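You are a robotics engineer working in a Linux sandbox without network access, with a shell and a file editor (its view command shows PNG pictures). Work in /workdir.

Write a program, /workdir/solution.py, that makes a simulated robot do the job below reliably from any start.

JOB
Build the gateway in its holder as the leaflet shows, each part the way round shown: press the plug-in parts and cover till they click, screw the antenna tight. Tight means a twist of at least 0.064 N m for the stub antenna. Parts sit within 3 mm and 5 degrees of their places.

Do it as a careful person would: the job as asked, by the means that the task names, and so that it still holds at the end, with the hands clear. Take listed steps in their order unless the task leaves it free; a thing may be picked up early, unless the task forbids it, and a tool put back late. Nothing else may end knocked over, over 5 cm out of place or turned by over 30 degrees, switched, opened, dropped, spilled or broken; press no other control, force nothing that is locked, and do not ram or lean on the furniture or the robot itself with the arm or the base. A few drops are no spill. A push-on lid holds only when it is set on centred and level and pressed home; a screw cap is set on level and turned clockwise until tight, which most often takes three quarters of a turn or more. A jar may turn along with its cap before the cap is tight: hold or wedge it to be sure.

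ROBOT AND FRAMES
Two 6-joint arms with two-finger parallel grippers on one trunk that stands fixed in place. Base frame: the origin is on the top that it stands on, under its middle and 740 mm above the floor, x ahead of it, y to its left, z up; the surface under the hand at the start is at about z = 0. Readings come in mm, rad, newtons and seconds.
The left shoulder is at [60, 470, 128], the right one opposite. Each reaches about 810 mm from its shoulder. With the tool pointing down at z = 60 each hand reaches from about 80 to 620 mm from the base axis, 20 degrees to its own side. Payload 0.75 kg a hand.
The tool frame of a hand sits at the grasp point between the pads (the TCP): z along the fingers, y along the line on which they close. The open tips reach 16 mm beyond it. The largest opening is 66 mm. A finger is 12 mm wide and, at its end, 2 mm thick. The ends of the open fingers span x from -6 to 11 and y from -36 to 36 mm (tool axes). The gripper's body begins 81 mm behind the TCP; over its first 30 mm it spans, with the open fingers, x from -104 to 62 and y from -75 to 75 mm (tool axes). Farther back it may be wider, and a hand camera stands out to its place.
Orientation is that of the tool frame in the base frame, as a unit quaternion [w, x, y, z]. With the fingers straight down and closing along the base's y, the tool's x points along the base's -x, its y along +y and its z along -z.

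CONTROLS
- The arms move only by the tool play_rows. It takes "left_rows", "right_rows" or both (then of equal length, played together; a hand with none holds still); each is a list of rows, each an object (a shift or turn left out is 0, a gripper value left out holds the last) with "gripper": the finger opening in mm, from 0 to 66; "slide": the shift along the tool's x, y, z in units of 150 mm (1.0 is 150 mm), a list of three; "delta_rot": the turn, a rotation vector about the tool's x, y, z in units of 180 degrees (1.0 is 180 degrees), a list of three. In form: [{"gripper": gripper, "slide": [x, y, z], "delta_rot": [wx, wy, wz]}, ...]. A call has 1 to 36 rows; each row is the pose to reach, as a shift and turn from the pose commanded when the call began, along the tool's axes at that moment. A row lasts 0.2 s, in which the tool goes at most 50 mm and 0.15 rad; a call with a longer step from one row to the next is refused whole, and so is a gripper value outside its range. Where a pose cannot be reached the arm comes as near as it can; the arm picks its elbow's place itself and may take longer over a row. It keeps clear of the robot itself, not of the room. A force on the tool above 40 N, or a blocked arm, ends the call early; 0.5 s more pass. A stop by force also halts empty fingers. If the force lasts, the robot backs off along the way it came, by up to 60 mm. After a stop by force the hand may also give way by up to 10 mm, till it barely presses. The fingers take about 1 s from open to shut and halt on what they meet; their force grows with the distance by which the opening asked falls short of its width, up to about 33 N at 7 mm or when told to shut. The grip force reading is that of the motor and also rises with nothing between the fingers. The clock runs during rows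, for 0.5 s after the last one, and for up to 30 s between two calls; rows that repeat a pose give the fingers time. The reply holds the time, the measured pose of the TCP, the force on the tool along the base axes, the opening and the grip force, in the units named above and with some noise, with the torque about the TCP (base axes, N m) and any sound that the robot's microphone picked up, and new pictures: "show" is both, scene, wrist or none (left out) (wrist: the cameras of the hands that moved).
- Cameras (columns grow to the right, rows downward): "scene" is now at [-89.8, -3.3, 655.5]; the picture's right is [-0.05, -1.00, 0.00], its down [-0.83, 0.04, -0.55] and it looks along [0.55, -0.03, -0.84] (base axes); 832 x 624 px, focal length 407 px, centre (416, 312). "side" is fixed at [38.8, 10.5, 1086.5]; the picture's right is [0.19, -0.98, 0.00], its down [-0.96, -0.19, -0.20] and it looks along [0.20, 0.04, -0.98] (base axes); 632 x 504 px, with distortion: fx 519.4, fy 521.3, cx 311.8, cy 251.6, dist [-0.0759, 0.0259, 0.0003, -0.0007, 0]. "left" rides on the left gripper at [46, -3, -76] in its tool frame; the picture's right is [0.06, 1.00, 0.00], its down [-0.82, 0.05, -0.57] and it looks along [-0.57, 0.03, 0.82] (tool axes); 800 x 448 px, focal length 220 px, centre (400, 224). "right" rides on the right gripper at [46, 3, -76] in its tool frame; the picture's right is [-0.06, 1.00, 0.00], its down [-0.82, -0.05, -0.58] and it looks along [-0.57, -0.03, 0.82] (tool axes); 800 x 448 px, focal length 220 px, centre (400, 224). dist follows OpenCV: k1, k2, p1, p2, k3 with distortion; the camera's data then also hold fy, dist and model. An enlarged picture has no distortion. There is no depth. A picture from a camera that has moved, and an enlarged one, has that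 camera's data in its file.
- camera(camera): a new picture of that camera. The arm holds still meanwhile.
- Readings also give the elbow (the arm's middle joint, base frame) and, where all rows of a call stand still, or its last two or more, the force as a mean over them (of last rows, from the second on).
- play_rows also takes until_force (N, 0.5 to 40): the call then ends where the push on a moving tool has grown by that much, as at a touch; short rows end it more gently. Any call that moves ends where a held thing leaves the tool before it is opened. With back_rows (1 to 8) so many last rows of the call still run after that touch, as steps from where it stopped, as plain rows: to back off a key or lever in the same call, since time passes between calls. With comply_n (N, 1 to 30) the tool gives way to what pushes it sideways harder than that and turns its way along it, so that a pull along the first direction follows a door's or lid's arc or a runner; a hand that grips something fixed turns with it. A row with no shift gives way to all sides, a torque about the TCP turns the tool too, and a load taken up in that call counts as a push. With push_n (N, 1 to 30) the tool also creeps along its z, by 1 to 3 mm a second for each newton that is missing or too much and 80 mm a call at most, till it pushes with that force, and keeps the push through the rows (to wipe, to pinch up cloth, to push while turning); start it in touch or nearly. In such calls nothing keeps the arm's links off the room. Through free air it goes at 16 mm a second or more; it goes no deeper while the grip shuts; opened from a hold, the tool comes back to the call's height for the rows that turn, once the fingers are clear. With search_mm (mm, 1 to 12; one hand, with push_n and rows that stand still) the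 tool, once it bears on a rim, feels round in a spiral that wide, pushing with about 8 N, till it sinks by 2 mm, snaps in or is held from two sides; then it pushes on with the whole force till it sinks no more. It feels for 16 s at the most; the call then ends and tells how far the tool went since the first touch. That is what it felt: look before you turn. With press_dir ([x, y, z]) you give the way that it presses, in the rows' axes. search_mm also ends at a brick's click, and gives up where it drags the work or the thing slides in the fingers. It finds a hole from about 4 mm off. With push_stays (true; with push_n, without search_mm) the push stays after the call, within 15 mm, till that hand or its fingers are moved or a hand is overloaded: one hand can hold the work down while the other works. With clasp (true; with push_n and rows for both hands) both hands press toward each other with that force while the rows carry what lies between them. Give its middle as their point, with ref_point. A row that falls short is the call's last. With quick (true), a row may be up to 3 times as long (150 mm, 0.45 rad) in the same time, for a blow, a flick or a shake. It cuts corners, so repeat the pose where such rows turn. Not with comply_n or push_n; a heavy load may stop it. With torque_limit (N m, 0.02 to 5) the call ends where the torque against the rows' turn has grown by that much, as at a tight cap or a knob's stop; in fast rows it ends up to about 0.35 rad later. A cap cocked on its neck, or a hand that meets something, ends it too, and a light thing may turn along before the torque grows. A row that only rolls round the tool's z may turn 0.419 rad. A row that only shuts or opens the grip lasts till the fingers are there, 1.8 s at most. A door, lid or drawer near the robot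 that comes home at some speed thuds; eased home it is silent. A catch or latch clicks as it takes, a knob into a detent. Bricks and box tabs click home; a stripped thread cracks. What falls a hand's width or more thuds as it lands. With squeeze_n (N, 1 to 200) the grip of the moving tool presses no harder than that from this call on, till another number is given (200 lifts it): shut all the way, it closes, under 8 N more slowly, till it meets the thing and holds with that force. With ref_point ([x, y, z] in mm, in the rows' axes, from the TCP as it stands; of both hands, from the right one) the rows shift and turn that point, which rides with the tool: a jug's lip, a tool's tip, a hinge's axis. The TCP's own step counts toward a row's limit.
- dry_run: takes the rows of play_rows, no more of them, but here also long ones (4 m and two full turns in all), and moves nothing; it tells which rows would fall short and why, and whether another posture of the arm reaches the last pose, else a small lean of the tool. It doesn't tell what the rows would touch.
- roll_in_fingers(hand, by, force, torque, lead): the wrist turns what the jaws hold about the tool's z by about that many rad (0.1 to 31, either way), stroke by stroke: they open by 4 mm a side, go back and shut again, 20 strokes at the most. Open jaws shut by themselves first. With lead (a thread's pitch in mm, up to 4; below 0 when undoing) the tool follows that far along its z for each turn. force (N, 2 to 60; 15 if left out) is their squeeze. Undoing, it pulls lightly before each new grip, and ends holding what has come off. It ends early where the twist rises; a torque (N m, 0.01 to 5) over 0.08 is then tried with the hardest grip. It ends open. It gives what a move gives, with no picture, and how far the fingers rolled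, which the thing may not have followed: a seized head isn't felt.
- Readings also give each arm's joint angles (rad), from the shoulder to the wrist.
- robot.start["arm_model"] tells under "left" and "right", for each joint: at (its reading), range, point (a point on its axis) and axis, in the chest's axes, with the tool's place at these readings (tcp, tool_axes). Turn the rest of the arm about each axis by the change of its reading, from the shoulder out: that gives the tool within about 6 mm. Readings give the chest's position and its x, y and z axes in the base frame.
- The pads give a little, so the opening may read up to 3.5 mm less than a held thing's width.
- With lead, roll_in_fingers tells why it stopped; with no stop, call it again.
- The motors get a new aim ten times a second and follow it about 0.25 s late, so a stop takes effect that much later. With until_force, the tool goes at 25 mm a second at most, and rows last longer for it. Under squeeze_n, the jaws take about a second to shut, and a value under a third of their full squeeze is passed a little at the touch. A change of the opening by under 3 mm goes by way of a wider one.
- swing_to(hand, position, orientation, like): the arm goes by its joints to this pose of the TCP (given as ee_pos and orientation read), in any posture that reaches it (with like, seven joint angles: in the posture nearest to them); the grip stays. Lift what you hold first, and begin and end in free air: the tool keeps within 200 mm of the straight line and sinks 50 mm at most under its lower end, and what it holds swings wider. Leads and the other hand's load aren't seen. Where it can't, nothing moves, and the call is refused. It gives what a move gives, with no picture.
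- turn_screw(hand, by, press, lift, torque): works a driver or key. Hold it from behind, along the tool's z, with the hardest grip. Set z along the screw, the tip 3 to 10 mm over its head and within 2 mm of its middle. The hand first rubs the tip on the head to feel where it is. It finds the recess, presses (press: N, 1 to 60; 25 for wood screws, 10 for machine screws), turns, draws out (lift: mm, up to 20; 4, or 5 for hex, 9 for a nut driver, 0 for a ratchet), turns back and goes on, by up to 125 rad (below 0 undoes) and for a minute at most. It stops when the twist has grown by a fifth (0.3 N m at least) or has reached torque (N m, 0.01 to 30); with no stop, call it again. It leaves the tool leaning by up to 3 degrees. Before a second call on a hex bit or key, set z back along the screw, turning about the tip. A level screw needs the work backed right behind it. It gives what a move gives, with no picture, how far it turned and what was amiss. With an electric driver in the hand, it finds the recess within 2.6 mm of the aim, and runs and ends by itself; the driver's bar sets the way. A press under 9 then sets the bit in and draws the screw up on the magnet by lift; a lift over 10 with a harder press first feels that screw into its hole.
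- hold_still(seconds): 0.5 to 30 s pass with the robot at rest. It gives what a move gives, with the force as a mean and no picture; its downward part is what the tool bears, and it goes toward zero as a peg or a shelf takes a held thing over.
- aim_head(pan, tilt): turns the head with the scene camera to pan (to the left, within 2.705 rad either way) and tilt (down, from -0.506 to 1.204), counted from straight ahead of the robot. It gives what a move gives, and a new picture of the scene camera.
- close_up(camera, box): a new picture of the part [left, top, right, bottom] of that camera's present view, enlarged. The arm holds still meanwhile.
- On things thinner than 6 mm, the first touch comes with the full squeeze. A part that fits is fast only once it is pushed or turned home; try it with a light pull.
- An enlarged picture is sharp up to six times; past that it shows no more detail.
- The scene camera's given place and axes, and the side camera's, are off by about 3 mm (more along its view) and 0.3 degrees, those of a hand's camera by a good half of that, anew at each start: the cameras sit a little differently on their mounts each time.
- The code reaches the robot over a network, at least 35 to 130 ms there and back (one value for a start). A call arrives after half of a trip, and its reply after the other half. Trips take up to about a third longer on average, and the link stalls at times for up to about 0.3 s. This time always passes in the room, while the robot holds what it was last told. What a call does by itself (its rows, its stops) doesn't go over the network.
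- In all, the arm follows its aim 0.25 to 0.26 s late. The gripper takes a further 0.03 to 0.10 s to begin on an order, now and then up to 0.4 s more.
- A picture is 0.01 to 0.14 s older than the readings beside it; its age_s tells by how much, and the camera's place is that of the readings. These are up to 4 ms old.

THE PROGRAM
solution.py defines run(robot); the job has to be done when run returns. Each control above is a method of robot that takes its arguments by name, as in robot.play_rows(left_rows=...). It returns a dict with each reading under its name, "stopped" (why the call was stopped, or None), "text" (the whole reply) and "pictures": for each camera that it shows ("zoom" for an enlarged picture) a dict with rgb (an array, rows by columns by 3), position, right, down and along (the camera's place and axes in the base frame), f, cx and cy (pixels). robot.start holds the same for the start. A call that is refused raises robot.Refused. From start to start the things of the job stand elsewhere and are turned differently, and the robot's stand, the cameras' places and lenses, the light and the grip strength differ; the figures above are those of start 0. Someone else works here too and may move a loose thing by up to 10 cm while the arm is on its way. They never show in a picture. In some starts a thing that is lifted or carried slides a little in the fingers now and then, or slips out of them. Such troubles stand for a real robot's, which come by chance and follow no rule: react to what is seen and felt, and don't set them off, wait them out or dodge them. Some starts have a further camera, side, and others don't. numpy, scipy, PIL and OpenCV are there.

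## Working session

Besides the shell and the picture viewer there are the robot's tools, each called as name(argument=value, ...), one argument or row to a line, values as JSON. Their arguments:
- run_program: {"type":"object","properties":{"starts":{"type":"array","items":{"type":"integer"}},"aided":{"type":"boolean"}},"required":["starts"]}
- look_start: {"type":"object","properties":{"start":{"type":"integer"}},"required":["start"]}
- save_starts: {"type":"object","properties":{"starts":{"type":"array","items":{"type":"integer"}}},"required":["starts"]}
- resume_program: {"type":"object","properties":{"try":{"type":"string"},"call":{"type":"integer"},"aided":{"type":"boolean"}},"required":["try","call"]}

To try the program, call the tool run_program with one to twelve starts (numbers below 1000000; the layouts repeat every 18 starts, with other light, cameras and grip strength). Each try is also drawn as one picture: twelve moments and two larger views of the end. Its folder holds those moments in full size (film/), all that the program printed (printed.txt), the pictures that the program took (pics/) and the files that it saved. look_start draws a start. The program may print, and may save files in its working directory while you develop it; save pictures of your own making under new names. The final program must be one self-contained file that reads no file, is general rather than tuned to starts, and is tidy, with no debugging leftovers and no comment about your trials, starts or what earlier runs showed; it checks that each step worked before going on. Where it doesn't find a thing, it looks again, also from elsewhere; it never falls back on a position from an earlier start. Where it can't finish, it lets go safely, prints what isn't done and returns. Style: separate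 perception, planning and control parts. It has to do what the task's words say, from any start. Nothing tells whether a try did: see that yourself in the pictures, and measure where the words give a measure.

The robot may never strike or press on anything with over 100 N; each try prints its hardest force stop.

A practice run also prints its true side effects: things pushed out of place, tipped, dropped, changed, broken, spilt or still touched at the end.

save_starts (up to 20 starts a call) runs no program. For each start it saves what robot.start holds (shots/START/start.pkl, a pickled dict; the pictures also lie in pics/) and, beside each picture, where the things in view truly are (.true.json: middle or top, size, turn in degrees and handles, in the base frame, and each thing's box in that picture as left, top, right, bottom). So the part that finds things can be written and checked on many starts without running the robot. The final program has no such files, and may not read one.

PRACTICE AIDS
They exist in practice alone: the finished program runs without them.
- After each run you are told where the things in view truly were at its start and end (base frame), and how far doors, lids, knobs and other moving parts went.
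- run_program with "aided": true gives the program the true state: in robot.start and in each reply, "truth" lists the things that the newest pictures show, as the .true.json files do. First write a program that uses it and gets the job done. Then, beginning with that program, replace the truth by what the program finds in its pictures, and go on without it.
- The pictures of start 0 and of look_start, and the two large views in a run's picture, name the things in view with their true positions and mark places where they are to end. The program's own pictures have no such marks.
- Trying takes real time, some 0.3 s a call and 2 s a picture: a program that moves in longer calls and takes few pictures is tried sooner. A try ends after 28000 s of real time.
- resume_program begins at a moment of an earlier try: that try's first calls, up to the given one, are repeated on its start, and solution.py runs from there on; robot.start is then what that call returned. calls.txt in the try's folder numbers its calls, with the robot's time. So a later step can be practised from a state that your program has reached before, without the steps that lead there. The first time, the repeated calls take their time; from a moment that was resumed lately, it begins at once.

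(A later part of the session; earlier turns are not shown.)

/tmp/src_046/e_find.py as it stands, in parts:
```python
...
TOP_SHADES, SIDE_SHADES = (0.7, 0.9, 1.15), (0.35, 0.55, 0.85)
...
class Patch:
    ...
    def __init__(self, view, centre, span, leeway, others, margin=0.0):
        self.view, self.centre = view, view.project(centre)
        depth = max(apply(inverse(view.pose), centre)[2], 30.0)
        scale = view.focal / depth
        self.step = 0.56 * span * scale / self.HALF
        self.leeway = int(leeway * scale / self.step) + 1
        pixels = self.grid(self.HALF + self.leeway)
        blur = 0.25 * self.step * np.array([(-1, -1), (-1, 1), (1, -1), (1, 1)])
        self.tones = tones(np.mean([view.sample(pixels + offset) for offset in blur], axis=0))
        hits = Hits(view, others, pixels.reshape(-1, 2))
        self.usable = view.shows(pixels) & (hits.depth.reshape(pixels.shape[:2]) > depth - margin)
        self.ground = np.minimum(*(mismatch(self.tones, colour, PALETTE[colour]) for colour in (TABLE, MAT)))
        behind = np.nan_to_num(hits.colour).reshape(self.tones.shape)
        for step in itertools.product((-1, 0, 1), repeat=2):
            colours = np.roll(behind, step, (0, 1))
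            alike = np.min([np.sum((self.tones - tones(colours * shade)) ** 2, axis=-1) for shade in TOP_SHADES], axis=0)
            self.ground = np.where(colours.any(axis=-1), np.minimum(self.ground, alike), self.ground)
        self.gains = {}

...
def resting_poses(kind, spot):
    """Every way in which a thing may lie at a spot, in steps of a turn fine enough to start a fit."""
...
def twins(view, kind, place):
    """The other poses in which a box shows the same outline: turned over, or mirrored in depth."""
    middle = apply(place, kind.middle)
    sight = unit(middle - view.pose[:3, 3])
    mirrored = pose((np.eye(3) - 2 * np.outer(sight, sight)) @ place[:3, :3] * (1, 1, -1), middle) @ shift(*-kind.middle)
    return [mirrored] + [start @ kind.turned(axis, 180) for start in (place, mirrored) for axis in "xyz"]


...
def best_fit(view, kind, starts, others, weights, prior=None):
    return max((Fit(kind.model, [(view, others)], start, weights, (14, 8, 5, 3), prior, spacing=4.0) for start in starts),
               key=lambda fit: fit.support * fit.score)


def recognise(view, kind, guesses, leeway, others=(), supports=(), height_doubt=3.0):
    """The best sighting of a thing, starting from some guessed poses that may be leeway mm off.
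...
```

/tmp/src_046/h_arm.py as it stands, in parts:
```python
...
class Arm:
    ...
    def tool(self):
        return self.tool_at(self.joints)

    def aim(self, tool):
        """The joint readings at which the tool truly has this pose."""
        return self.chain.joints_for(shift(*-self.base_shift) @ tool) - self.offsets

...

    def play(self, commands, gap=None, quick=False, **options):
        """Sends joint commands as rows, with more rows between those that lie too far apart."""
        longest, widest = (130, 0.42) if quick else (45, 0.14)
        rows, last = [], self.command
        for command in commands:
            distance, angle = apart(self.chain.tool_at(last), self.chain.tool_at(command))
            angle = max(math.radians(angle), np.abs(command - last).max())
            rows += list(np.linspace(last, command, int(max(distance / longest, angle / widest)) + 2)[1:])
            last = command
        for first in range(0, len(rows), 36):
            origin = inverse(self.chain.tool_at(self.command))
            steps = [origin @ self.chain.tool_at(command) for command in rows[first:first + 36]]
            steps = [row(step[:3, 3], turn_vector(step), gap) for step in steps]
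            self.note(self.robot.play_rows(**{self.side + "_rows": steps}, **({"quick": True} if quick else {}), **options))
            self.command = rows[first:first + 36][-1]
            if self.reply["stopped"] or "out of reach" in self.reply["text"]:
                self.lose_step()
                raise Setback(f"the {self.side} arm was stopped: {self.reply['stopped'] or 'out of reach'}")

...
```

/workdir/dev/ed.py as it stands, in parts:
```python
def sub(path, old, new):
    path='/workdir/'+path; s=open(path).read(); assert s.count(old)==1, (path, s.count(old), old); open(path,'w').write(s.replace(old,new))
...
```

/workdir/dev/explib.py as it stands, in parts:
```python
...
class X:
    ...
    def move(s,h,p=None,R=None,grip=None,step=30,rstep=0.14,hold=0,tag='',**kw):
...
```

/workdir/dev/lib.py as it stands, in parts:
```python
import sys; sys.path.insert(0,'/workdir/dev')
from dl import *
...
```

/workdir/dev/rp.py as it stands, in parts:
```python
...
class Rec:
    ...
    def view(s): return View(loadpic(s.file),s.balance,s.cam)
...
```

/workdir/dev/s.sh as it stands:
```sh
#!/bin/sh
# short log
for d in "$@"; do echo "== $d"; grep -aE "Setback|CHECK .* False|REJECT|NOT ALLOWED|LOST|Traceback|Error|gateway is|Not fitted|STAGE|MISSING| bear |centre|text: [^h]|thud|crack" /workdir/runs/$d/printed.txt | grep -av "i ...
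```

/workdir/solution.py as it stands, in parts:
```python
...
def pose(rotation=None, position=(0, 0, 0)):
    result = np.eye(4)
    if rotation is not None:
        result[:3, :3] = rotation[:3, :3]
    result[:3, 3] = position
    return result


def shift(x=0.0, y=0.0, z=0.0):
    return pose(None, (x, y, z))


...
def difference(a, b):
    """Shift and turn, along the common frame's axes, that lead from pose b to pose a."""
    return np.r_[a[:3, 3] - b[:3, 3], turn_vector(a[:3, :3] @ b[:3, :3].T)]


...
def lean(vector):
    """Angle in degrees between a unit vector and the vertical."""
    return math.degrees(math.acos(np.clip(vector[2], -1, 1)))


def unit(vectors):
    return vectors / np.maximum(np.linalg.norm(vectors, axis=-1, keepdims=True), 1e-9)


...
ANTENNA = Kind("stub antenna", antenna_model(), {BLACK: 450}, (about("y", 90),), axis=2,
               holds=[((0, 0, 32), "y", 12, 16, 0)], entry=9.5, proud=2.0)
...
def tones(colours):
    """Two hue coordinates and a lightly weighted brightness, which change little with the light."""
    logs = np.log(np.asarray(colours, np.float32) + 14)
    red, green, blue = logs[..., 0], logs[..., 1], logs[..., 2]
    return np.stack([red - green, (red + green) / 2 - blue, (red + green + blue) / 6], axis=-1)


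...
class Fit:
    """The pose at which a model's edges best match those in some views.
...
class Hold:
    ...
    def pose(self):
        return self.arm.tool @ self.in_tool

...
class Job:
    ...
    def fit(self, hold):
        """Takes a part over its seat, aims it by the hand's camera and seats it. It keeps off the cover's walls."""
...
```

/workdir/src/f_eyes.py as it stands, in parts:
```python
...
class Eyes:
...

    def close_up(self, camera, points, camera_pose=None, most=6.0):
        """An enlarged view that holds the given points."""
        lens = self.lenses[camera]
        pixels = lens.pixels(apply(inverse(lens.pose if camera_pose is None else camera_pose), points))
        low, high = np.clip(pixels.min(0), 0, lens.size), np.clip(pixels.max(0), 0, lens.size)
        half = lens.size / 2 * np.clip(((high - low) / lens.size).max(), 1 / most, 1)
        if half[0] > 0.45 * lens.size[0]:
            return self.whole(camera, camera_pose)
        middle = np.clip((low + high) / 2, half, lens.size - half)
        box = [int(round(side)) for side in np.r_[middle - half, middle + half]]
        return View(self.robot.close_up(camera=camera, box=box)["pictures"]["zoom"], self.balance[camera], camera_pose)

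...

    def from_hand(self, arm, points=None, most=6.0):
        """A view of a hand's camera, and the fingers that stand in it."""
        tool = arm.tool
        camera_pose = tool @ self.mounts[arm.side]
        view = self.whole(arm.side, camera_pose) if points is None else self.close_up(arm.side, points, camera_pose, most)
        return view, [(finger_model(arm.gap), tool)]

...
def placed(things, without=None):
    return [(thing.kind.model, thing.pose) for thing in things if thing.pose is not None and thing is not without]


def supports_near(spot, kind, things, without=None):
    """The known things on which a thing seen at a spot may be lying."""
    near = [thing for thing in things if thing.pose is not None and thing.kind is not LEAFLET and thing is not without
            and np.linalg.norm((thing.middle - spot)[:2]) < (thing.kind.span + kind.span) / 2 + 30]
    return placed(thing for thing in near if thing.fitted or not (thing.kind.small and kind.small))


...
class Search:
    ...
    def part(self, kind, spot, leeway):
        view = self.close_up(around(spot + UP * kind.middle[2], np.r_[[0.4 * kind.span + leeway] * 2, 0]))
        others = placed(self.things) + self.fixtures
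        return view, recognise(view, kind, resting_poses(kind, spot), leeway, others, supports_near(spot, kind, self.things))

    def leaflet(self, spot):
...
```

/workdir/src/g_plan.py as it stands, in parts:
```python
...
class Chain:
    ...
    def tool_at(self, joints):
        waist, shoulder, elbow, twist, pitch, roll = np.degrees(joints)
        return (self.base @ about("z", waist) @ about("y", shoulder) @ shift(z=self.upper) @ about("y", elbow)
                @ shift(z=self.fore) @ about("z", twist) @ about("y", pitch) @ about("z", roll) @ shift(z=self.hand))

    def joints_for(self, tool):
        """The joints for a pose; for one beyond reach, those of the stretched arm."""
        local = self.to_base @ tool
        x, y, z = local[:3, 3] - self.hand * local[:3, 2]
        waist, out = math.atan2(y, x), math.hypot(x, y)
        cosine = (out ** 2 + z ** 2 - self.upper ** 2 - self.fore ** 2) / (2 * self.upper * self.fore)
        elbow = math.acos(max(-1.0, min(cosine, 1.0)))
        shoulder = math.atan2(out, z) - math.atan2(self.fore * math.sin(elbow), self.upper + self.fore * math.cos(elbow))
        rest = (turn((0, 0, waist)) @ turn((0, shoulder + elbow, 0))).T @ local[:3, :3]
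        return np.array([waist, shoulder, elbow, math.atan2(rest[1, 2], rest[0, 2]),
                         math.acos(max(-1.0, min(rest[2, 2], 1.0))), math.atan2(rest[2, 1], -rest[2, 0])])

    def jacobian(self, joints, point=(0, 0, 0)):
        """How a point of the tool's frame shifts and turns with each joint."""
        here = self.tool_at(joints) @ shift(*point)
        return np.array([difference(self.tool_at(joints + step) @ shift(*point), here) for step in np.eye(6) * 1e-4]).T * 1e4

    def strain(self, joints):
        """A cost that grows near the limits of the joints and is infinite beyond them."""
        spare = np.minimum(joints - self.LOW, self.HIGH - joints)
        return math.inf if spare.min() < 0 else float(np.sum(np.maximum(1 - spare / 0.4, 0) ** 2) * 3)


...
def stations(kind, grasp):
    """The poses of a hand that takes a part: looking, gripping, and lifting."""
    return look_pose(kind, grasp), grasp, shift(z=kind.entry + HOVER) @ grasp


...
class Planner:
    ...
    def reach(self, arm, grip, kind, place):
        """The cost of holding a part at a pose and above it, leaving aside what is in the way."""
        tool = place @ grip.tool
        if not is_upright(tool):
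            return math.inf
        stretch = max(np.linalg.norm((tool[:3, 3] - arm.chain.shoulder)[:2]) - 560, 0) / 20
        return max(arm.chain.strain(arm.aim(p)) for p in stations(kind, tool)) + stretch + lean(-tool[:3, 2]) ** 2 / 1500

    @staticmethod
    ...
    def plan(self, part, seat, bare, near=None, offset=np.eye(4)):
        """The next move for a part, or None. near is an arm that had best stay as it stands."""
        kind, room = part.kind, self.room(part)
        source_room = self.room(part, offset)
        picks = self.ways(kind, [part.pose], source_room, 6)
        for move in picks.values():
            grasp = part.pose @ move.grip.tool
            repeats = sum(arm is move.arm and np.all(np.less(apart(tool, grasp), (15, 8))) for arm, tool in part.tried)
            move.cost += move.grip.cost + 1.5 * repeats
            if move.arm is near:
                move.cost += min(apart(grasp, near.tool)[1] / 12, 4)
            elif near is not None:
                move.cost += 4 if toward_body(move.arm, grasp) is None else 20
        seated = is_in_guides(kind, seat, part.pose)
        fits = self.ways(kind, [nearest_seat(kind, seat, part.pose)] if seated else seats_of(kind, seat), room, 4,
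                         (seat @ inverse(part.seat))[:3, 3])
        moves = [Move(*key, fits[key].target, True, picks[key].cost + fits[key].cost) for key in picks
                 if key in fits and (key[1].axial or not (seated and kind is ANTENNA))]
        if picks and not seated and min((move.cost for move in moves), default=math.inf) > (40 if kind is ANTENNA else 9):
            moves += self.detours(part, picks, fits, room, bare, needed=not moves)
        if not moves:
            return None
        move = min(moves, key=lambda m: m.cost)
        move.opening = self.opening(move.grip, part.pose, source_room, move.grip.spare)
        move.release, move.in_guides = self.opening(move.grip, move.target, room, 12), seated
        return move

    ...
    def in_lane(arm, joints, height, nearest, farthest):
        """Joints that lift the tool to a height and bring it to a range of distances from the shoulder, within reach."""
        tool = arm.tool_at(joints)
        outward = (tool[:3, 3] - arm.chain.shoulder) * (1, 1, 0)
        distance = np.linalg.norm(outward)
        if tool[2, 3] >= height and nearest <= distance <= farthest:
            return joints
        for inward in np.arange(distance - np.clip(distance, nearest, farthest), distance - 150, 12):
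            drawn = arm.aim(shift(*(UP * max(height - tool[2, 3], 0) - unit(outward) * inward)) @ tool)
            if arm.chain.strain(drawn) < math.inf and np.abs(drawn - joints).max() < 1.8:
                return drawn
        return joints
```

```bash
cd /workdir; python3 - <<'EOF'
import sys; sys.path.insert(0,'/workdir/dev')
from ed import *
sub('src/e_find.py','''            alike = np.min([np.sum((self.tones - tones(colours * shade)) ** 2, axis=-1) for shade in TOP_SHADES], axis=0)
''','''            alike = np.min([np.sum((self.tones - tones(colours * s)) ** 2, axis=-1) for s in TOP_SHADES], axis=0)
''')
sub('src/e_find.py','''    sight = unit(middle - view.pose[:3, 3])
    mirrored = pose((np.eye(3) - 2 * np.outer(sight, sight)) @ place[:3, :3] * (1, 1, -1), middle) @ shift(*-kind.middle)
''','''    sight = unit(middle - view.pose[:3, 3])
    mirror = np.eye(3) - 2 * np.outer(sight, sight)
    mirrored = pose(mirror @ place[:3, :3] * (1, 1, -1), middle) @ shift(*-kind.middle)
''')
sub('src/e_find.py','''    return max((Fit(kind.model, [(view, others)], start, weights, (14, 8, 5, 3), prior, spacing=4.0) for start in starts),
               key=lambda fit: fit.support * fit.score)
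''','''    fits = [Fit(kind.model, [(view, others)], start, weights, (14, 8, 5, 3), prior, spacing=4.0) for start in starts]
    return max(fits, key=lambda fit: fit.support * fit.score)
''')
sub('src/f_eyes.py','''    def close_up(self, camera, points, camera_pose=None, most=6.0):''','''    def close_up(self, camera, points, camera_pose=None):''')
sub('src/f_eyes.py','''.max(), 1 / most, 1)''','''.max(), 1 / 6, 1)''')
sub('src/f_eyes.py','''    def from_hand(self, arm, points=None, most=6.0):''','''    def from_hand(self, arm, points=None):''')
sub('src/f_eyes.py','''self.close_up(arm.side, points, camera_pose, most)''','''self.close_up(arm.side, points, camera_pose)''')
sub('src/f_eyes.py','''        others = placed(self.things) + self.fixtures
        return view, recognise(view, kind, resting_poses(kind, spot), leeway, others, supports_near(spot, kind, self.things))
''','''        others, supports = placed(self.things) + self.fixtures, supports_near(spot, kind, self.things)
        return view, recognise(view, kind, resting_poses(kind, spot), leeway, others, supports)
''')
sub('src/g_plan.py','''        shoulder = math.atan2(out, z) - math.atan2(self.fore * math.sin(elbow), self.upper + self.fore * math.cos(elbow))
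''','''        bend = math.atan2(self.fore * math.sin(elbow), self.upper + self.fore * math.cos(elbow))
        shoulder = math.atan2(out, z) - bend
''')
sub('src/g_plan.py','''        return np.array([difference(self.tool_at(joints + step) @ shift(*point), here) for step in np.eye(6) * 1e-4]).T * 1e4
''','''        changes = [difference(self.tool_at(joints + step) @ shift(*point), here) for step in np.eye(6) * 1e-4]
        return np.array(changes).T * 1e4
''')
sub('src/g_plan.py','''        return max(arm.chain.strain(arm.aim(p)) for p in stations(kind, tool)) + stretch + lean(-tool[:3, 2]) ** 2 / 1500
''','''        strain = max(arm.chain.strain(arm.aim(station)) for station in stations(kind, tool))
        return strain + stretch + lean(-tool[:3, 2]) ** 2 / 1500
''')
sub('src/g_plan.py','''        if picks and not seated and min((move.cost for move in moves), default=math.inf) > (40 if kind is ANTENNA else 9):
''','''        cheapest = min((move.cost for move in moves), default=math.inf)
        if picks and not seated and cheapest > (40 if kind is ANTENNA else 9):
''')
sub('src/g_plan.py','''"""Joints that lift the tool to a height and bring it to a range of distances from the shoulder, within reach."""''','''"""Joints within reach that lift the tool to a height and bring it to a range of distances from the shoulder."""''')
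sub('src/g_plan.py','''"""Joints within reach that lift the tool to a height and bring it to a range of distances from the shoulder."""''','''"""Joints that lift the tool to a height and bring it into a range of distances from the shoulder."""''')
sub('src/h_arm.py','''        longest, widest = (130, 0.42) if quick else (45, 0.14)
        rows, last = [], self.command
''','''        longest, widest = (130, 0.42) if options.get("quick") else (45, 0.14)
        rows, last = [], self.command
''')
sub('src/h_arm.py','''    def play(self, commands, gap=None, quick=False, **options):''','''    def play(self, commands, gap=None, **options):''')
sub('src/h_arm.py','''steps}, **({"quick": True} if quick else {}), **options))''','''steps}, **options))''')
EOF
grep -n "most" src/f_eyes.py; dev/mk.sh; awk 'length>120' solution.py; dev/mk.sh probe
```

```text
built
built
```

run_program(
  starts=[1021,1022,1024,1025],
  aided=true,
)

```text
start 1021: the program ran to its end; ended at 655 s after 565 calls; force stops 0; side effects: none; picture: runs/048_start1021/film.png
truly, at the start (base frame, mm): main board middle [237.0, 281.0, 16.0], turned 123.0 degrees; radio module middle [215.0, -274.0, 13.0], turned 51.0 degrees; input module middle [225.0, -501.0, 7.0], turned -124.0 degrees; relay middle [163.0, -211.0, 7.0], turned 106.0 degrees; relay middle [445.0, 45.0, 8.0], turned 154.0 degrees; backup cell middle [230.0, -368.0, 13.0], turned -96.0 degrees; gateway cover middle [408.0, 154.0, 19.0], turned -85.0 degrees; signal terminal middle [309.0, -316.0, 19.0], turned -14.0 degrees; power terminal middle [453.0, -124.0, 13.0], turned 174.0 degrees; stub antenna middle [335.0, -379.0, 35.0], turned -97.0 degrees; gateway housing middle [329.0, -50.0, 16.0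], turned -90.0 degrees; kitting mat middle [271.0, -295.0, 8.0], turned -97.0 degrees; gateway leaflet middle [671.0, 19.0, 133.0], turned -84.0 degrees
truly, at the end (base frame, mm): main board middle [330.0, -50.0, 33.0], turned -91.0 degrees; radio module middle [327.0, -3.0, 27.0], turned -91.0 degrees; input module middle [326.0, -97.0, 27.0], turned -91.0 degrees; relay middle [359.0, -42.0, 28.0], turned -91.0 degrees; relay middle [359.0, -78.0, 28.0], turned 90.0 degrees; backup cell middle [359.0, -6.0, 27.0], turned -91.0 degrees; gateway cover middle [330.0, -50.0, 35.0], turned -90.0 degrees; signal terminal middle [299.0, -10.0, 33.0], turned -91.0 degrees; power terminal middle [299.0, -80.0, 33.0], turned 89.0 degrees; stub antenna middle [361.0, -112.0, 70.0], turned 168.0 degrees; kitting mat middle [270.0, -295.0, 8.0], turned -98.0 degrees
477.9  held o078 0.63 [-0.1 -0.1 -0.3][0.3 -0.5 0.3] gap 14.0 TRUE-est [-0.5 -1.0 -1.3] yaw 90.0 tilt 1 foot 30.0
477.9  fixed o079 0.80 n219 [0.4 1.4 2.6][0.5 -0.2 0.0] doubt [0.21 0.25]
480.0  settle x1 [-0.2 -0.2 -0.5][0.1 0.1 0.2]
485.5   text: heard: snap
486.7  descend [0.3 -0.8 -1.3][-0.5 -0.0 -0.2] aim -2.0 F [-0.3 -1.1 -1.3] click
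490.8  fixed o080 0.71 n209 [-0.2 -1.0 -2.1][-0.7 0.3 -0.1] doubt [0.28 0.35]
490.8  again o081 0.87 [0.7 -0.2 1.0][0.3 -0.0 -0.2] TRUE-est [0.3 0.2 -0.5] yaw 90.0 tilt 0 foot 20.0
490.8 CHECK power terminal True TRUE-est [1.0 0.0 0.5] yaw 90.0 tilt 0 foot 20.0
490.8 STATE 459
490.8 plan stub antenna [337 -384 3] right w12 open28 tilt0 seat cost 0.0 1.1s
498.1  lying o082 [-4.4 0.6 0.4] turn 3 lean 0.4 low 2.9
498.1 plan stub antenna [333 -383 3] right w12 open28 tilt0 seat cost 0.2 1.1s
502.0  settle x1 [0.6 0.4 1.0][-0.1 -0.1 -0.0]
502.0  again o083 0.93 [0.2 0.2 1.6][-0.4 0.2 0.6] 
506.7  gripped off by [1.3 0.0 -0.0] gap 10.8
512.7  held o084 0.90 [0.2 -0.0 0.2][-0.0 0.8 0.1] gap 10.8 TRUE-est [-0.5 0.6 0.8] yaw -12.0 tilt 1 foot 77.0
512.7  fixed o085 0.73 n158 [-0.3 -0.4 -1.2][-0.1 0.1 -0.1] doubt [0.35 0.37]
517.5  settle x1 [-0.0 0.6 0.3][-0.2 0.1 0.1]
517.5  held o086 0.86 [-0.1 -0.0 0.6][-0.0 0.4 0.0] gap 10.8 TRUE-est [-1.1 -0.3 0.3] yaw -12.0 tilt 0 foot 54.0
517.5  fixed o087 0.76 n195 [0.1 -0.0 0.1][0.0 0.1 -0.0] doubt [0.24 0.25]
521.4  settle x2 [-0.0 -0.4 -0.5][0.1 -0.0 0.1]
528.0  descend [0.9 0.3 0.2][0.1 -0.1 0.2] aim -2.0 F [5.6 5.2 5.6] -
529.0  bear 4 r0.0 [0.9 0.5 2.1][0.1 -0.1 0.2] F [2.6 2.1 11.2] -
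537.0  settle x1 [-0.4 0.1 0.3][-0.1 0.0 0.0]
537.0  fixed o088 0.61 n194 [-0.5 1.6 0.3][-0.6 0.2 0.1] doubt [0.56 0.62]
537.0  again o089 0.90 [0.5 -0.4 2.3][0.5 1.2 -1.8] TRUE-est [-1.5 1.1 -1.7] yaw -84.0 tilt 0 foot 43.0
540.3  settle x1 [-0.3 -0.2 -0.9][0.1 0.1 0.1]
551.5  twist 0.093 F [0.0 -1.3 -0.6] squeeze 0.2 gap 23.8
565.2  twist 0.097 F [-0.4 -2.1 -0.8] squeeze 32.7 gap 10.8
584.4  twist 0.085 F [-0.7 -1.2 -0.1] squeeze 33.4 gap 10.8
603.7  twist 0.099 F [-1.0 -1.7 -0.3] squeeze 33.0 gap 11.0
623.3  twist 0.100 F [0.1 -0.5 0.5] squeeze 32.8 gap 11.0
642.9  twist 0.223 F [-2.0 -2.9 -0.2] squeeze 33.2 gap 10.8
647.8  fixed o090 0.66 n228 [-0.4 -0.7 0.3][0.4 -0.3 -0.2] doubt [0.36 0.48]
647.8  again o091 0.86 [-0.0 -1.1 -1.0][0.4 0.3 2.2] TRUE-est [-1.1 0.3 1.5] yaw 168.0 tilt 0 foot 41.0
647.8 CHECK stub antenna True TRUE-est [-1.0 -1.0 0.5] yaw 168.0 tilt 0 foot 41.0
The gateway is built.

start 1022: the program ran to its end; ended at 671 s after 504 calls; force stops 0; side effects: none; picture: runs/048_start1022/film.png
truly, at the start (base frame, mm): main board middle [298.0, 173.0, 16.0], turned -179.0 degrees; radio module middle [471.0, -78.0, 7.0], turned -29.0 degrees; input module middle [163.0, -252.0, 10.0], turned 129.0 degrees; relay middle [454.0, -475.0, 8.0], turned -170.0 degrees; relay middle [621.0, -320.0, 8.0], turned -51.0 degrees; backup cell middle [503.0, 77.0, 7.0], turned 100.0 degrees; gateway cover middle [384.0, 330.0, 19.0], turned 8.0 degrees; signal terminal middle [319.0, -382.0, 19.0], turned -117.0 degrees; power terminal middle [154.0, -79.0, 13.0], turned 42.0 degrees; stub antenna middle [353.0, -408.0, 35.0], turned -94.0 degrees; kitting mat middle [284.0, -327.0, 8.0], turned -94.0 degrees; gateway housing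 middle [329.0, -50.0, 16.0], turned -90.0 degrees; gateway leaflet middle [665.0, 14.0, 133.0], turned -87.0 degrees
truly, at the end (base frame, mm): main board middle [330.0, -50.0, 33.0], turned -90.0 degrees; radio module middle [327.0, -3.0, 27.0], turned -90.0 degrees; input module middle [326.0, -97.0, 27.0], turned -90.0 degrees; relay middle [359.0, -42.0, 28.0], turned -91.0 degrees; relay middle [359.0, -78.0, 28.0], turned -91.0 degrees; backup cell middle [359.0, -5.0, 27.0], turned -90.0 degrees; gateway cover middle [330.0, -50.0, 35.0], turned -90.0 degrees; signal terminal middle [299.0, -9.0, 33.0], turned -90.0 degrees; power terminal middle [299.0, -79.0, 33.0], turned 90.0 degrees; stub antenna middle [362.0, -111.0, 70.0], turned -5.0 degrees; kitting mat middle [284.0, -328.0, 8.0], turned -94.0 degrees
 foot 30.0
481.4  fixed o075 0.87 n239 [0.1 0.1 1.1][0.2 0.3 -0.1] doubt [0.19 0.24]
489.7  settle x5 [-0.4 -0.6 -0.1][0.0 -0.1 -0.0]
495.5   text: heard: snap
496.8  descend [0.8 0.3 -0.1][-0.0 -0.1 0.2] aim -2.0 F [0.4 1.7 6.2] click
501.2  fixed o076 0.77 n231 [0.2 0.4 -0.7][-0.2 -0.3 0.0] doubt [0.25 0.32]
501.2  again o077 0.95 [1.2 -1.1 1.0][0.1 -1.2 0.1] TRUE-est [-1.0 1.1 -0.4] yaw 90.0 tilt 0 foot 20.0
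501.2 CHECK power terminal True TRUE-est [0.0 0.0 0.5] yaw 90.0 tilt 0 foot 20.0
501.2 STATE 397
501.2 plan stub antenna [350 -414 3] right w12 open28 tilt0 seat cost 0.0 1.0s
507.8  lying o078 [0.2 2.6 1.4] turn 4 lean 0.4 low 4.2
507.8 plan stub antenna [350 -412 4] right w12 open28 tilt0 seat cost 0.3 1.0s
511.4  settle x1 [-0.2 -0.3 1.1][-0.1 -0.2 0.1]
511.4  again o079 0.93 [-0.7 -0.1 1.6][0.0 -0.3 -0.9] 
513.3  settle x1 [0.6 -0.1 0.1][-0.0 -0.1 0.1]
517.4  gripped off by [-1.0 0.0 -0.2] gap 11.2
524.4  held o080 0.83 [-0.7 -0.2 0.9][0.1 0.2 -0.1] gap 11.2 TRUE-est [0.3 1.7 0.6] yaw 175.0 tilt 1 foot 75.0
524.4  fixed o081 0.66 n195 [-1.2 -0.3 1.0][-0.9 -0.1 0.3] doubt [0.55 0.63]
529.1  settle x1 [-0.0 0.6 -0.2][-0.2 0.3 0.3]
529.1  held o082 0.84 [-0.1 0.1 0.5][-0.1 0.4 -0.1] gap 11.2 TRUE-est [-1.9 0.8 1.7] yaw 176.0 tilt 2 foot 55.0
529.1  fixed o083 0.70 n248 [1.5 1.6 0.0][-0.0 0.1 0.2] doubt [0.37 0.39]
533.0  settle x2 [-0.2 0.1 -0.5][-0.1 -0.0 -0.0]
537.3  descend [-0.0 0.9 3.9][-0.0 -0.1 0.1] aim 1.0 F [3.7 4.2 11.8] -
539.4  centre x2 [-0.2 -0.7 1.4][-0.5 0.2 0.1] F [-7.0 -8.3 -0.9] -
540.4  bear 4 r0.0 [0.8 -2.3 0.2][-0.4 0.3 -0.1] F [2.7 2.7 12.4] -
547.3  settle x1 [0.0 0.1 -1.4][-0.1 0.0 0.0]
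547.3  fixed o084 0.64 n201 [0.6 -0.1 -0.1][0.2 0.2 0.1] doubt [0.51 0.58]
547.3  again o085 0.85 [0.8 2.0 2.4][1.5 -0.5 3.0] TRUE-est [-0.2 1.8 0.0] yaw 169.0 tilt 0 foot 43.0
550.8  settle x1 [-0.3 0.0 -0.5][-0.2 -0.2 -0.2]
562.4  twist 0.067 F [1.2 0.9 0.1] squeeze 0.0 gap 24.1
577.1  twist 0.076 F [0.7 0.6 -0.4] squeeze 32.9 gap 11.2
597.3  twist 0.072 F [-0.6 0.2 -0.3] squeeze 32.9 gap 11.2
617.7  twist 0.084 F [0.3 0.4 0.7] squeeze 32.6 gap 11.2
637.8  twist 0.082 F [1.0 0.0 -0.3] squeeze 32.9 gap 11.2
658.3  twist 0.218 F [-1.9 -2.4 0.4] squeeze 33.1 gap 10.8
663.6  fixed o086 0.62 n237 [-0.9 0.1 -0.3][0.1 -0.0 -0.5] doubt [0.36 0.41]
663.6  again o087 0.81 [0.1 -0.6 -0.8][0.8 0.1 3.2] TRUE-est [-0.2 1.0 1.3] yaw -5.0 tilt 0 foot 41.0
663.6 CHECK stub antenna True TRUE-est [0.0 0.0 0.5] yaw -5.0 tilt 0 foot 41.0
The gateway is built.

start 1024: the program ran to its end; ended at 616 s after 599 calls; force stops 0; side effects: none; picture: runs/048_start1024/film.png
truly, at the start (base frame, mm): main board middle [56.0, 297.0, 16.0], turned -130.0 degrees; radio module middle [167.0, -192.0, 13.0], turned 177.0 degrees; input module middle [336.0, -400.0, 10.0], turned 52.0 degrees; relay middle [391.0, 103.0, 8.0], turned 86.0 degrees; relay middle [16.0, -119.0, 8.0], turned -40.0 degrees; backup cell middle [443.0, -270.0, 7.0], turned -166.0 degrees; gateway cover middle [227.0, 279.0, 19.0], turned 108.0 degrees; signal terminal middle [376.0, 57.0, 13.0], turned 108.0 degrees; power terminal middle [411.0, -211.0, 13.0], turned 106.0 degrees; stub antenna middle [318.0, -343.0, 35.0], turned -93.0 degrees; gateway housing middle [229.0, 50.0, 16.0], turned -90.0 degrees; kitting mat middle [248.0, -263.0, 8.0], turned -93.0 degrees; gateway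 leaflet middle [553.0, 2.0, 133.0], turned -89.0 degrees
truly, at the end (base frame, mm): main board middle [230.0, 50.0, 33.0], turned -91.0 degrees; radio module middle [227.0, 97.0, 27.0], turned -90.0 degrees; input module middle [226.0, 3.0, 27.0], turned -90.0 degrees; relay middle [259.0, 58.0, 28.0], turned -91.0 degrees; relay middle [259.0, 22.0, 28.0], turned 90.0 degrees; backup cell middle [260.0, 95.0, 27.0], turned -91.0 degrees; gateway cover middle [230.0, 50.0, 35.0], turned -90.0 degrees; signal terminal middle [199.0, 91.0, 33.0], turned 89.0 degrees; power terminal middle [199.0, 21.0, 33.0], turned 89.0 degrees; stub antenna middle [261.0, -11.0, 70.0], turned 24.0 degrees; kitting mat middle [248.0, -263.0, 8.0], turned -93.0 degrees
0 -0.3]
437.0  held o071 0.63 [0.1 0.0 -0.2][-0.1 0.2 0.0] gap 14.0 TRUE-est [-0.7 -0.3 -1.8] yaw 90.0 tilt 1 foot 31.0
437.0  fixed o072 0.86 n234 [0.3 0.4 1.2][0.0 0.1 -0.1] doubt [0.19 0.25]
439.4  settle x1 [-0.4 0.4 0.4][0.1 0.1 0.1]
444.8   text: heard: snap
446.0  descend [0.4 -0.4 0.3][-0.0 0.1 -0.1] aim -2.0 F [0.1 -3.3 6.4] click
450.3  fixed o073 0.76 n214 [-0.4 0.1 -1.0][-0.2 -0.1 -0.0] doubt [0.27 0.33]
450.3  again o074 0.88 [0.7 -0.3 1.1][0.1 -0.6 -0.1] TRUE-est [-0.6 0.3 -0.6] yaw 90.0 tilt 0 foot 20.0
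450.3 CHECK power terminal True TRUE-est [0.0 0.0 0.5] yaw 90.0 tilt 0 foot 20.0
450.3 STATE 494
450.3 plan stub antenna [330 -349 4] right w12 open28 tilt0 seat cost 0.0 1.3s
457.5  lying o075 [-3.7 5.6 3.1] turn 1 lean 0.3 low 6.8
457.5 plan stub antenna [327 -344 7] right w12 open28 tilt0 seat cost 0.1 1.2s
461.1  settle x1 [0.2 -0.1 0.7][0.4 -0.2 -0.3]
461.1  again o076 0.91 [-0.0 -0.2 1.6][0.1 -0.3 -2.0] 
465.6  gripped off by [0.3 0.0 0.4] gap 11.2
472.7  held o077 0.84 [-0.1 0.2 0.9][-0.4 0.5 0.2] gap 11.2 TRUE-est [-0.6 0.9 -0.9] yaw -156.0 tilt 0 foot 75.0
472.7  fixed o078 0.75 n136 [-0.2 0.3 0.1][-0.9 0.1 0.1] doubt [0.88 0.78]
477.0  settle x1 [-0.8 -0.1 -0.8][-0.3 0.1 0.0]
477.0  held o079 0.85 [-0.1 -0.1 0.6][0.1 0.4 0.1] gap 11.2 TRUE-est [-0.2 1.4 0.4] yaw -156.0 tilt 2 foot 53.0
477.0  fixed o080 0.79 n213 [0.3 -0.5 0.3][0.3 0.0 -0.1] doubt [0.45 0.41]
480.8  settle x2 [-0.1 -0.4 -0.6][-0.2 0.1 -0.0]
486.2  descend [0.3 -0.2 -0.0][-0.2 0.0 -0.1] aim -2.0 F [1.7 4.8 10.2] -
487.3  bear 4 r0.0 [0.4 -0.4 1.9][-0.2 0.0 -0.1] F [0.7 3.3 11.4] -
494.3  settle x1 [-0.8 0.1 -1.4][0.0 0.0 0.0]
494.3  fixed o081 0.64 n201 [-1.0 1.0 0.8][-0.1 -0.1 0.3] doubt [0.54 0.59]
494.3  again o082 0.84 [0.1 0.6 0.8][1.2 0.4 2.6] TRUE-est [-0.5 1.4 -0.2] yaw -178.0 tilt 0 foot 43.0
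497.8  settle x1 [0.3 -0.4 0.3][0.1 -0.0 0.1]
508.8  twist 0.093 F [-1.6 -3.2 -1.6] squeeze 0.1 gap 24.1
522.8  twist 0.113 F [2.8 5.0 1.8] squeeze 24.1 gap 11.2
542.8  twist 0.112 F [-2.5 -4.0 0.2] squeeze 23.1 gap 11.2
563.0  twist 0.116 F [-0.4 -1.9 0.0] squeeze 24.0 gap 11.2
583.0  twist 0.118 F [-0.5 -2.1 0.0] squeeze 23.6 gap 11.2
603.1  twist 0.198 F [1.3 0.3 0.1] squeeze 23.4 gap 11.2
608.2  fixed o083 0.73 n155 [-1.0 1.0 -1.0][-0.6 -0.2 -0.1] doubt [0.70 0.65]
608.2  again o084 0.84 [0.1 -0.6 -0.6][1.4 0.5 0.9] TRUE-est [-1.3 1.2 1.2] yaw 24.0 tilt 0 foot 41.0
608.2 CHECK stub antenna True TRUE-est [-1.0 0.0 0.5] yaw 24.0 tilt 0 foot 41.0
The gateway is built.

start 1025: the program ran to its end; ended at 631 s after 591 calls; force stops 0; side effects: none; picture: runs/048_start1025/film.png
truly, at the start (base frame, mm): main board middle [119.0, 158.0, 16.0], turned -81.0 degrees; radio module middle [344.0, -394.0, 13.0], turned 161.0 degrees; input module middle [494.0, -318.0, 7.0], turned 28.0 degrees; relay middle [67.0, -242.0, 8.0], turned -135.0 degrees; relay middle [109.0, -84.0, 8.0], turned 24.0 degrees; backup cell middle [414.0, -470.0, 7.0], turned 154.0 degrees; gateway cover middle [383.0, 267.0, 19.0], turned -75.0 degrees; signal terminal middle [409.0, -290.0, 19.0], turned 179.0 degrees; power terminal middle [458.0, -308.0, 6.0], turned 105.0 degrees; stub antenna middle [394.0, -390.0, 35.0], turned -98.0 degrees; kitting mat middle [330.0, -305.0, 8.0], turned -98.0 degrees; gateway housing middle [329.0, -50.0, 16.0], turned -90.0 degrees; gateway leaflet middle [612.0, 25.0, 133.0], turned -100.0 degrees
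truly, at the end (base frame, mm): main board middle [330.0, -50.0, 33.0], turned -90.0 degrees; radio module middle [327.0, -3.0, 27.0], turned -91.0 degrees; input module middle [327.0, -97.0, 27.0], turned -91.0 degrees; relay middle [359.0, -42.0, 28.0], turned 90.0 degrees; relay middle [359.0, -78.0, 28.0], turned 90.0 degrees; backup cell middle [360.0, -5.0, 27.0], turned -90.0 degrees; gateway cover middle [330.0, -50.0, 35.0], turned -90.0 degrees; signal terminal middle [300.0, -10.0, 33.0], turned 90.0 degrees; power terminal middle [299.0, -80.0, 33.0], turned 89.0 degrees; stub antenna middle [362.0, -111.0, 70.0], turned -8.0 degrees; kitting mat middle [330.0, -305.0, 8.0], turned -98.0 degrees
7 -0.2 4.9][0.0 -0.4 0.0] aim 0.8 F [-1.0 1.8 5.7] -
456.9  centre x3 [-0.1 -0.1 1.8][-0.1 -0.1 0.1] F [-2.6 -8.1 3.4] -
456.9   text: heard: snap
461.3  bear 4 r1.5 [-0.4 -0.3 0.7][-0.1 -0.2 0.1] F [-0.7 3.5 7.5] click
461.3  descend [-0.4 -0.3 0.6][-0.1 -0.2 0.1] aim 1.8 F [-0.7 3.5 7.5] click
465.4  fixed o076 0.84 n357 [0.5 -0.5 -1.3][-0.1 -0.0 0.2] doubt [0.17 0.19]
465.4  again o077 0.87 [0.1 0.2 1.3][0.4 -0.4 -0.1] TRUE-est [-0.0 0.8 -0.8] yaw 90.0 tilt 0 foot 20.0
465.4 CHECK power terminal True TRUE-est [0.0 1.0 0.5] yaw 90.0 tilt 0 foot 20.0
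465.4 STATE 480
465.4 plan stub antenna [393 -390 3] right w12 open28 tilt0 seat cost 0.0 1.0s
472.4  lying o078 [-0.7 2.3 3.4] turn 3 lean 0.2 low 6.1
472.4 plan stub antenna [392 -387 6] right w12 open28 tilt0 seat cost 0.2 1.0s
475.6  settle x1 [-1.0 0.9 0.7][0.1 0.0 -0.4]
475.6  again o079 0.92 [-0.5 -0.3 1.1][-0.1 -0.1 -2.3] 
477.3  settle x1 [-0.6 -0.7 -0.3][0.1 0.2 -0.3]
481.4  gripped off by [-2.2 0.0 0.9] gap 11.1
487.8  held o080 0.87 [-0.3 -0.1 3.5][0.0 0.8 0.4] gap 11.1 TRUE-est [2.2 -0.3 -0.5] yaw 171.0 tilt 0 foot 73.0
487.8  fixed o081 0.65 n189 [-3.0 3.2 1.1][-1.5 -0.5 0.4] doubt [0.58 0.63]
491.9  settle x1 [0.1 -0.7 0.1][-0.2 0.1 0.2]
491.9  held o082 0.85 [-0.1 0.1 1.0][-0.1 0.7 0.0] gap 11.1 TRUE-est [-1.1 3.3 1.9] yaw 172.0 tilt 2 foot 55.0
491.9  fixed o083 0.65 n224 [1.1 -0.3 -0.2][0.0 0.3 0.2] doubt [0.41 0.42]
500.8  settle x6 [-0.3 -0.5 -0.2][-0.2 0.0 -0.0]
507.3  descend [0.9 -2.1 -1.5][-0.5 0.1 -0.2] aim -2.0 F [-3.4 -4.4 -0.8] -
508.3  bear 4 r0.0 [1.0 -2.6 0.4][-0.2 -0.1 -0.2] F [-1.1 -2.7 9.6] -
514.9  settle x1 [-0.8 -0.1 -1.3][0.2 0.0 0.0]
514.9  fixed o084 0.64 n194 [-0.1 0.3 -0.1][-0.0 0.4 -0.1] doubt [0.54 0.58]
514.9  again o085 0.90 [0.0 1.9 2.6][1.5 0.2 3.5] TRUE-est [-0.6 1.2 -0.4] yaw 163.0 tilt 0 foot 43.0
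518.1  settle x1 [0.6 -0.3 0.4][-0.1 -0.1 0.2]
528.5  twist 0.062 F [-2.0 -3.5 -1.5] squeeze 0.1 gap 24.1
542.1  twist 0.079 F [1.5 2.2 1.0] squeeze 26.1 gap 11.1
561.3  twist 0.080 F [-0.9 -3.1 0.7] squeeze 25.7 gap 11.1
580.6  twist 0.099 F [2.5 3.2 1.3] squeeze 25.9 gap 11.1
599.7  twist 0.083 F [3.1 4.5 0.3] squeeze 25.7 gap 11.1
619.1  twist 0.175 F [3.4 2.5 1.2] squeeze 25.5 gap 11.1
624.0  fixed o086 0.61 n238 [-0.1 -0.1 -0.4][0.5 0.1 -0.2] doubt [0.37 0.44]
624.0  again o087 0.86 [0.1 -1.1 -1.2][0.7 -0.0 2.1] TRUE-est [-0.0 1.4 1.7] yaw -8.0 tilt 0 foot 41.0
624.0 CHECK stub antenna True TRUE-est [0.0 0.0 0.5] yaw -8.0 tilt 0 foot 41.0
The gateway is built.
```

```bash
cd /workdir; dev/s.sh 048_start1021 048_start1022 048_start1024 048_start1025 | grep -v "bear \(6\|10\|14\) r0.0"; grep -c "heard: snap" runs/04[678]*/printed.txt; grep -h "heard" runs/04[678]*/printed.txt | cut -c8- | sort | uniq -c
```

```text
== 048_start1021
168.5 plan relay [171 -214 4] right w20 open36 tilt40 STAGE[70 -245 0] cost 12.1 1.5s
177.7 plan relay [171 -212 7] right w20 open36 tilt40 STAGE[70 -245 0] cost 11.3 1.4s
345.9  lying o056 LOST
Setback with the cover: it is not where it was
529.0  bear 4 r0.0 [0.9 0.5 2.1][0.1 -0.1 0.2] F [2.6 2.1 11.2] -
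The gateway is built.
0.093 0.097 0.085 0.099 0.100 0.223 
== 048_start1022
238.7 plan backup cell [498 71 3] left w14 open30 tilt10 STAGE[209 -70 -0] cost 9.8 1.4s
251.2 plan backup cell [502 74 -0] left w14 open30 tilt10 STAGE[209 -70 -0] cost 10.3 1.2s
332.4  centre x1 [0.2 0.3 3.0][-0.0 -0.2 -0.1] F [2.8 4.3 -0.7] -
539.4  centre x2 [-0.2 -0.7 1.4][-0.5 0.2 0.1] F [-7.0 -8.3 -0.9] -
540.4  bear 4 r0.0 [0.8 -2.3 0.2][-0.4 0.3 -0.1] F [2.7 2.7 12.4] -
The gateway is built.
0.067 0.076 0.072 0.084 0.082 0.218 
== 048_start1024
124.7  bear 18 r0.0 [-0.2 0.6 -0.1][0.3 -0.2 0.3] F [0.5 2.2 21.0] -
125.7  bear 22 r0.0 [-1.6 -1.3 -2.9][-0.5 0.3 0.3] F [0.5 0.8 23.0] click
304.1  centre x2 [-0.3 0.4 4.1][-0.4 0.2 0.1] F [-5.7 -11.3 4.5] -
487.3  bear 4 r0.0 [0.4 -0.4 1.9][-0.2 0.0 -0.1] F [0.7 3.3 11.4] -
The gateway is built.
0.093 0.113 0.112 0.116 0.118 0.198 
== 048_start1025
383.8 plan power terminal [439 -307 8] right w15 open31 tilt90 STAGE[59 -169 5] cost 23.5 1.4s
391.4 plan power terminal [444 -307 8] right w15 open31 tilt90 STAGE[187 -245 5] cost 23.7 1.3s
456.9  centre x3 [-0.1 -0.1 1.8][-0.1 -0.1 0.1] F [-2.6 -8.1 3.4] -
461.3  bear 4 r1.5 [-0.4 -0.3 0.7][-0.1 -0.2 0.1] F [-0.7 3.5 7.5] click
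508.3  bear 4 r0.0 [1.0 -2.6 0.4][-0.2 -0.1 -0.2] F [-1.1 -2.7 9.6] -
The gateway is built.
0.062 0.079 0.080 0.099 0.083 0.175 
runs/046_start1014/printed.txt:8
runs/046_start1016/printed.txt:8
runs/046_start1023/printed.txt:8
runs/047_start1017/printed.txt:8
runs/047_start1018/printed.txt:8
runs/047_start1020/printed.txt:8
runs/048_start1021/printed.txt:8
runs/048_start1022/printed.txt:8
runs/048_start1024/printed.txt:8
runs/048_start1025/printed.txt:8
     80  text: heard: snap
```

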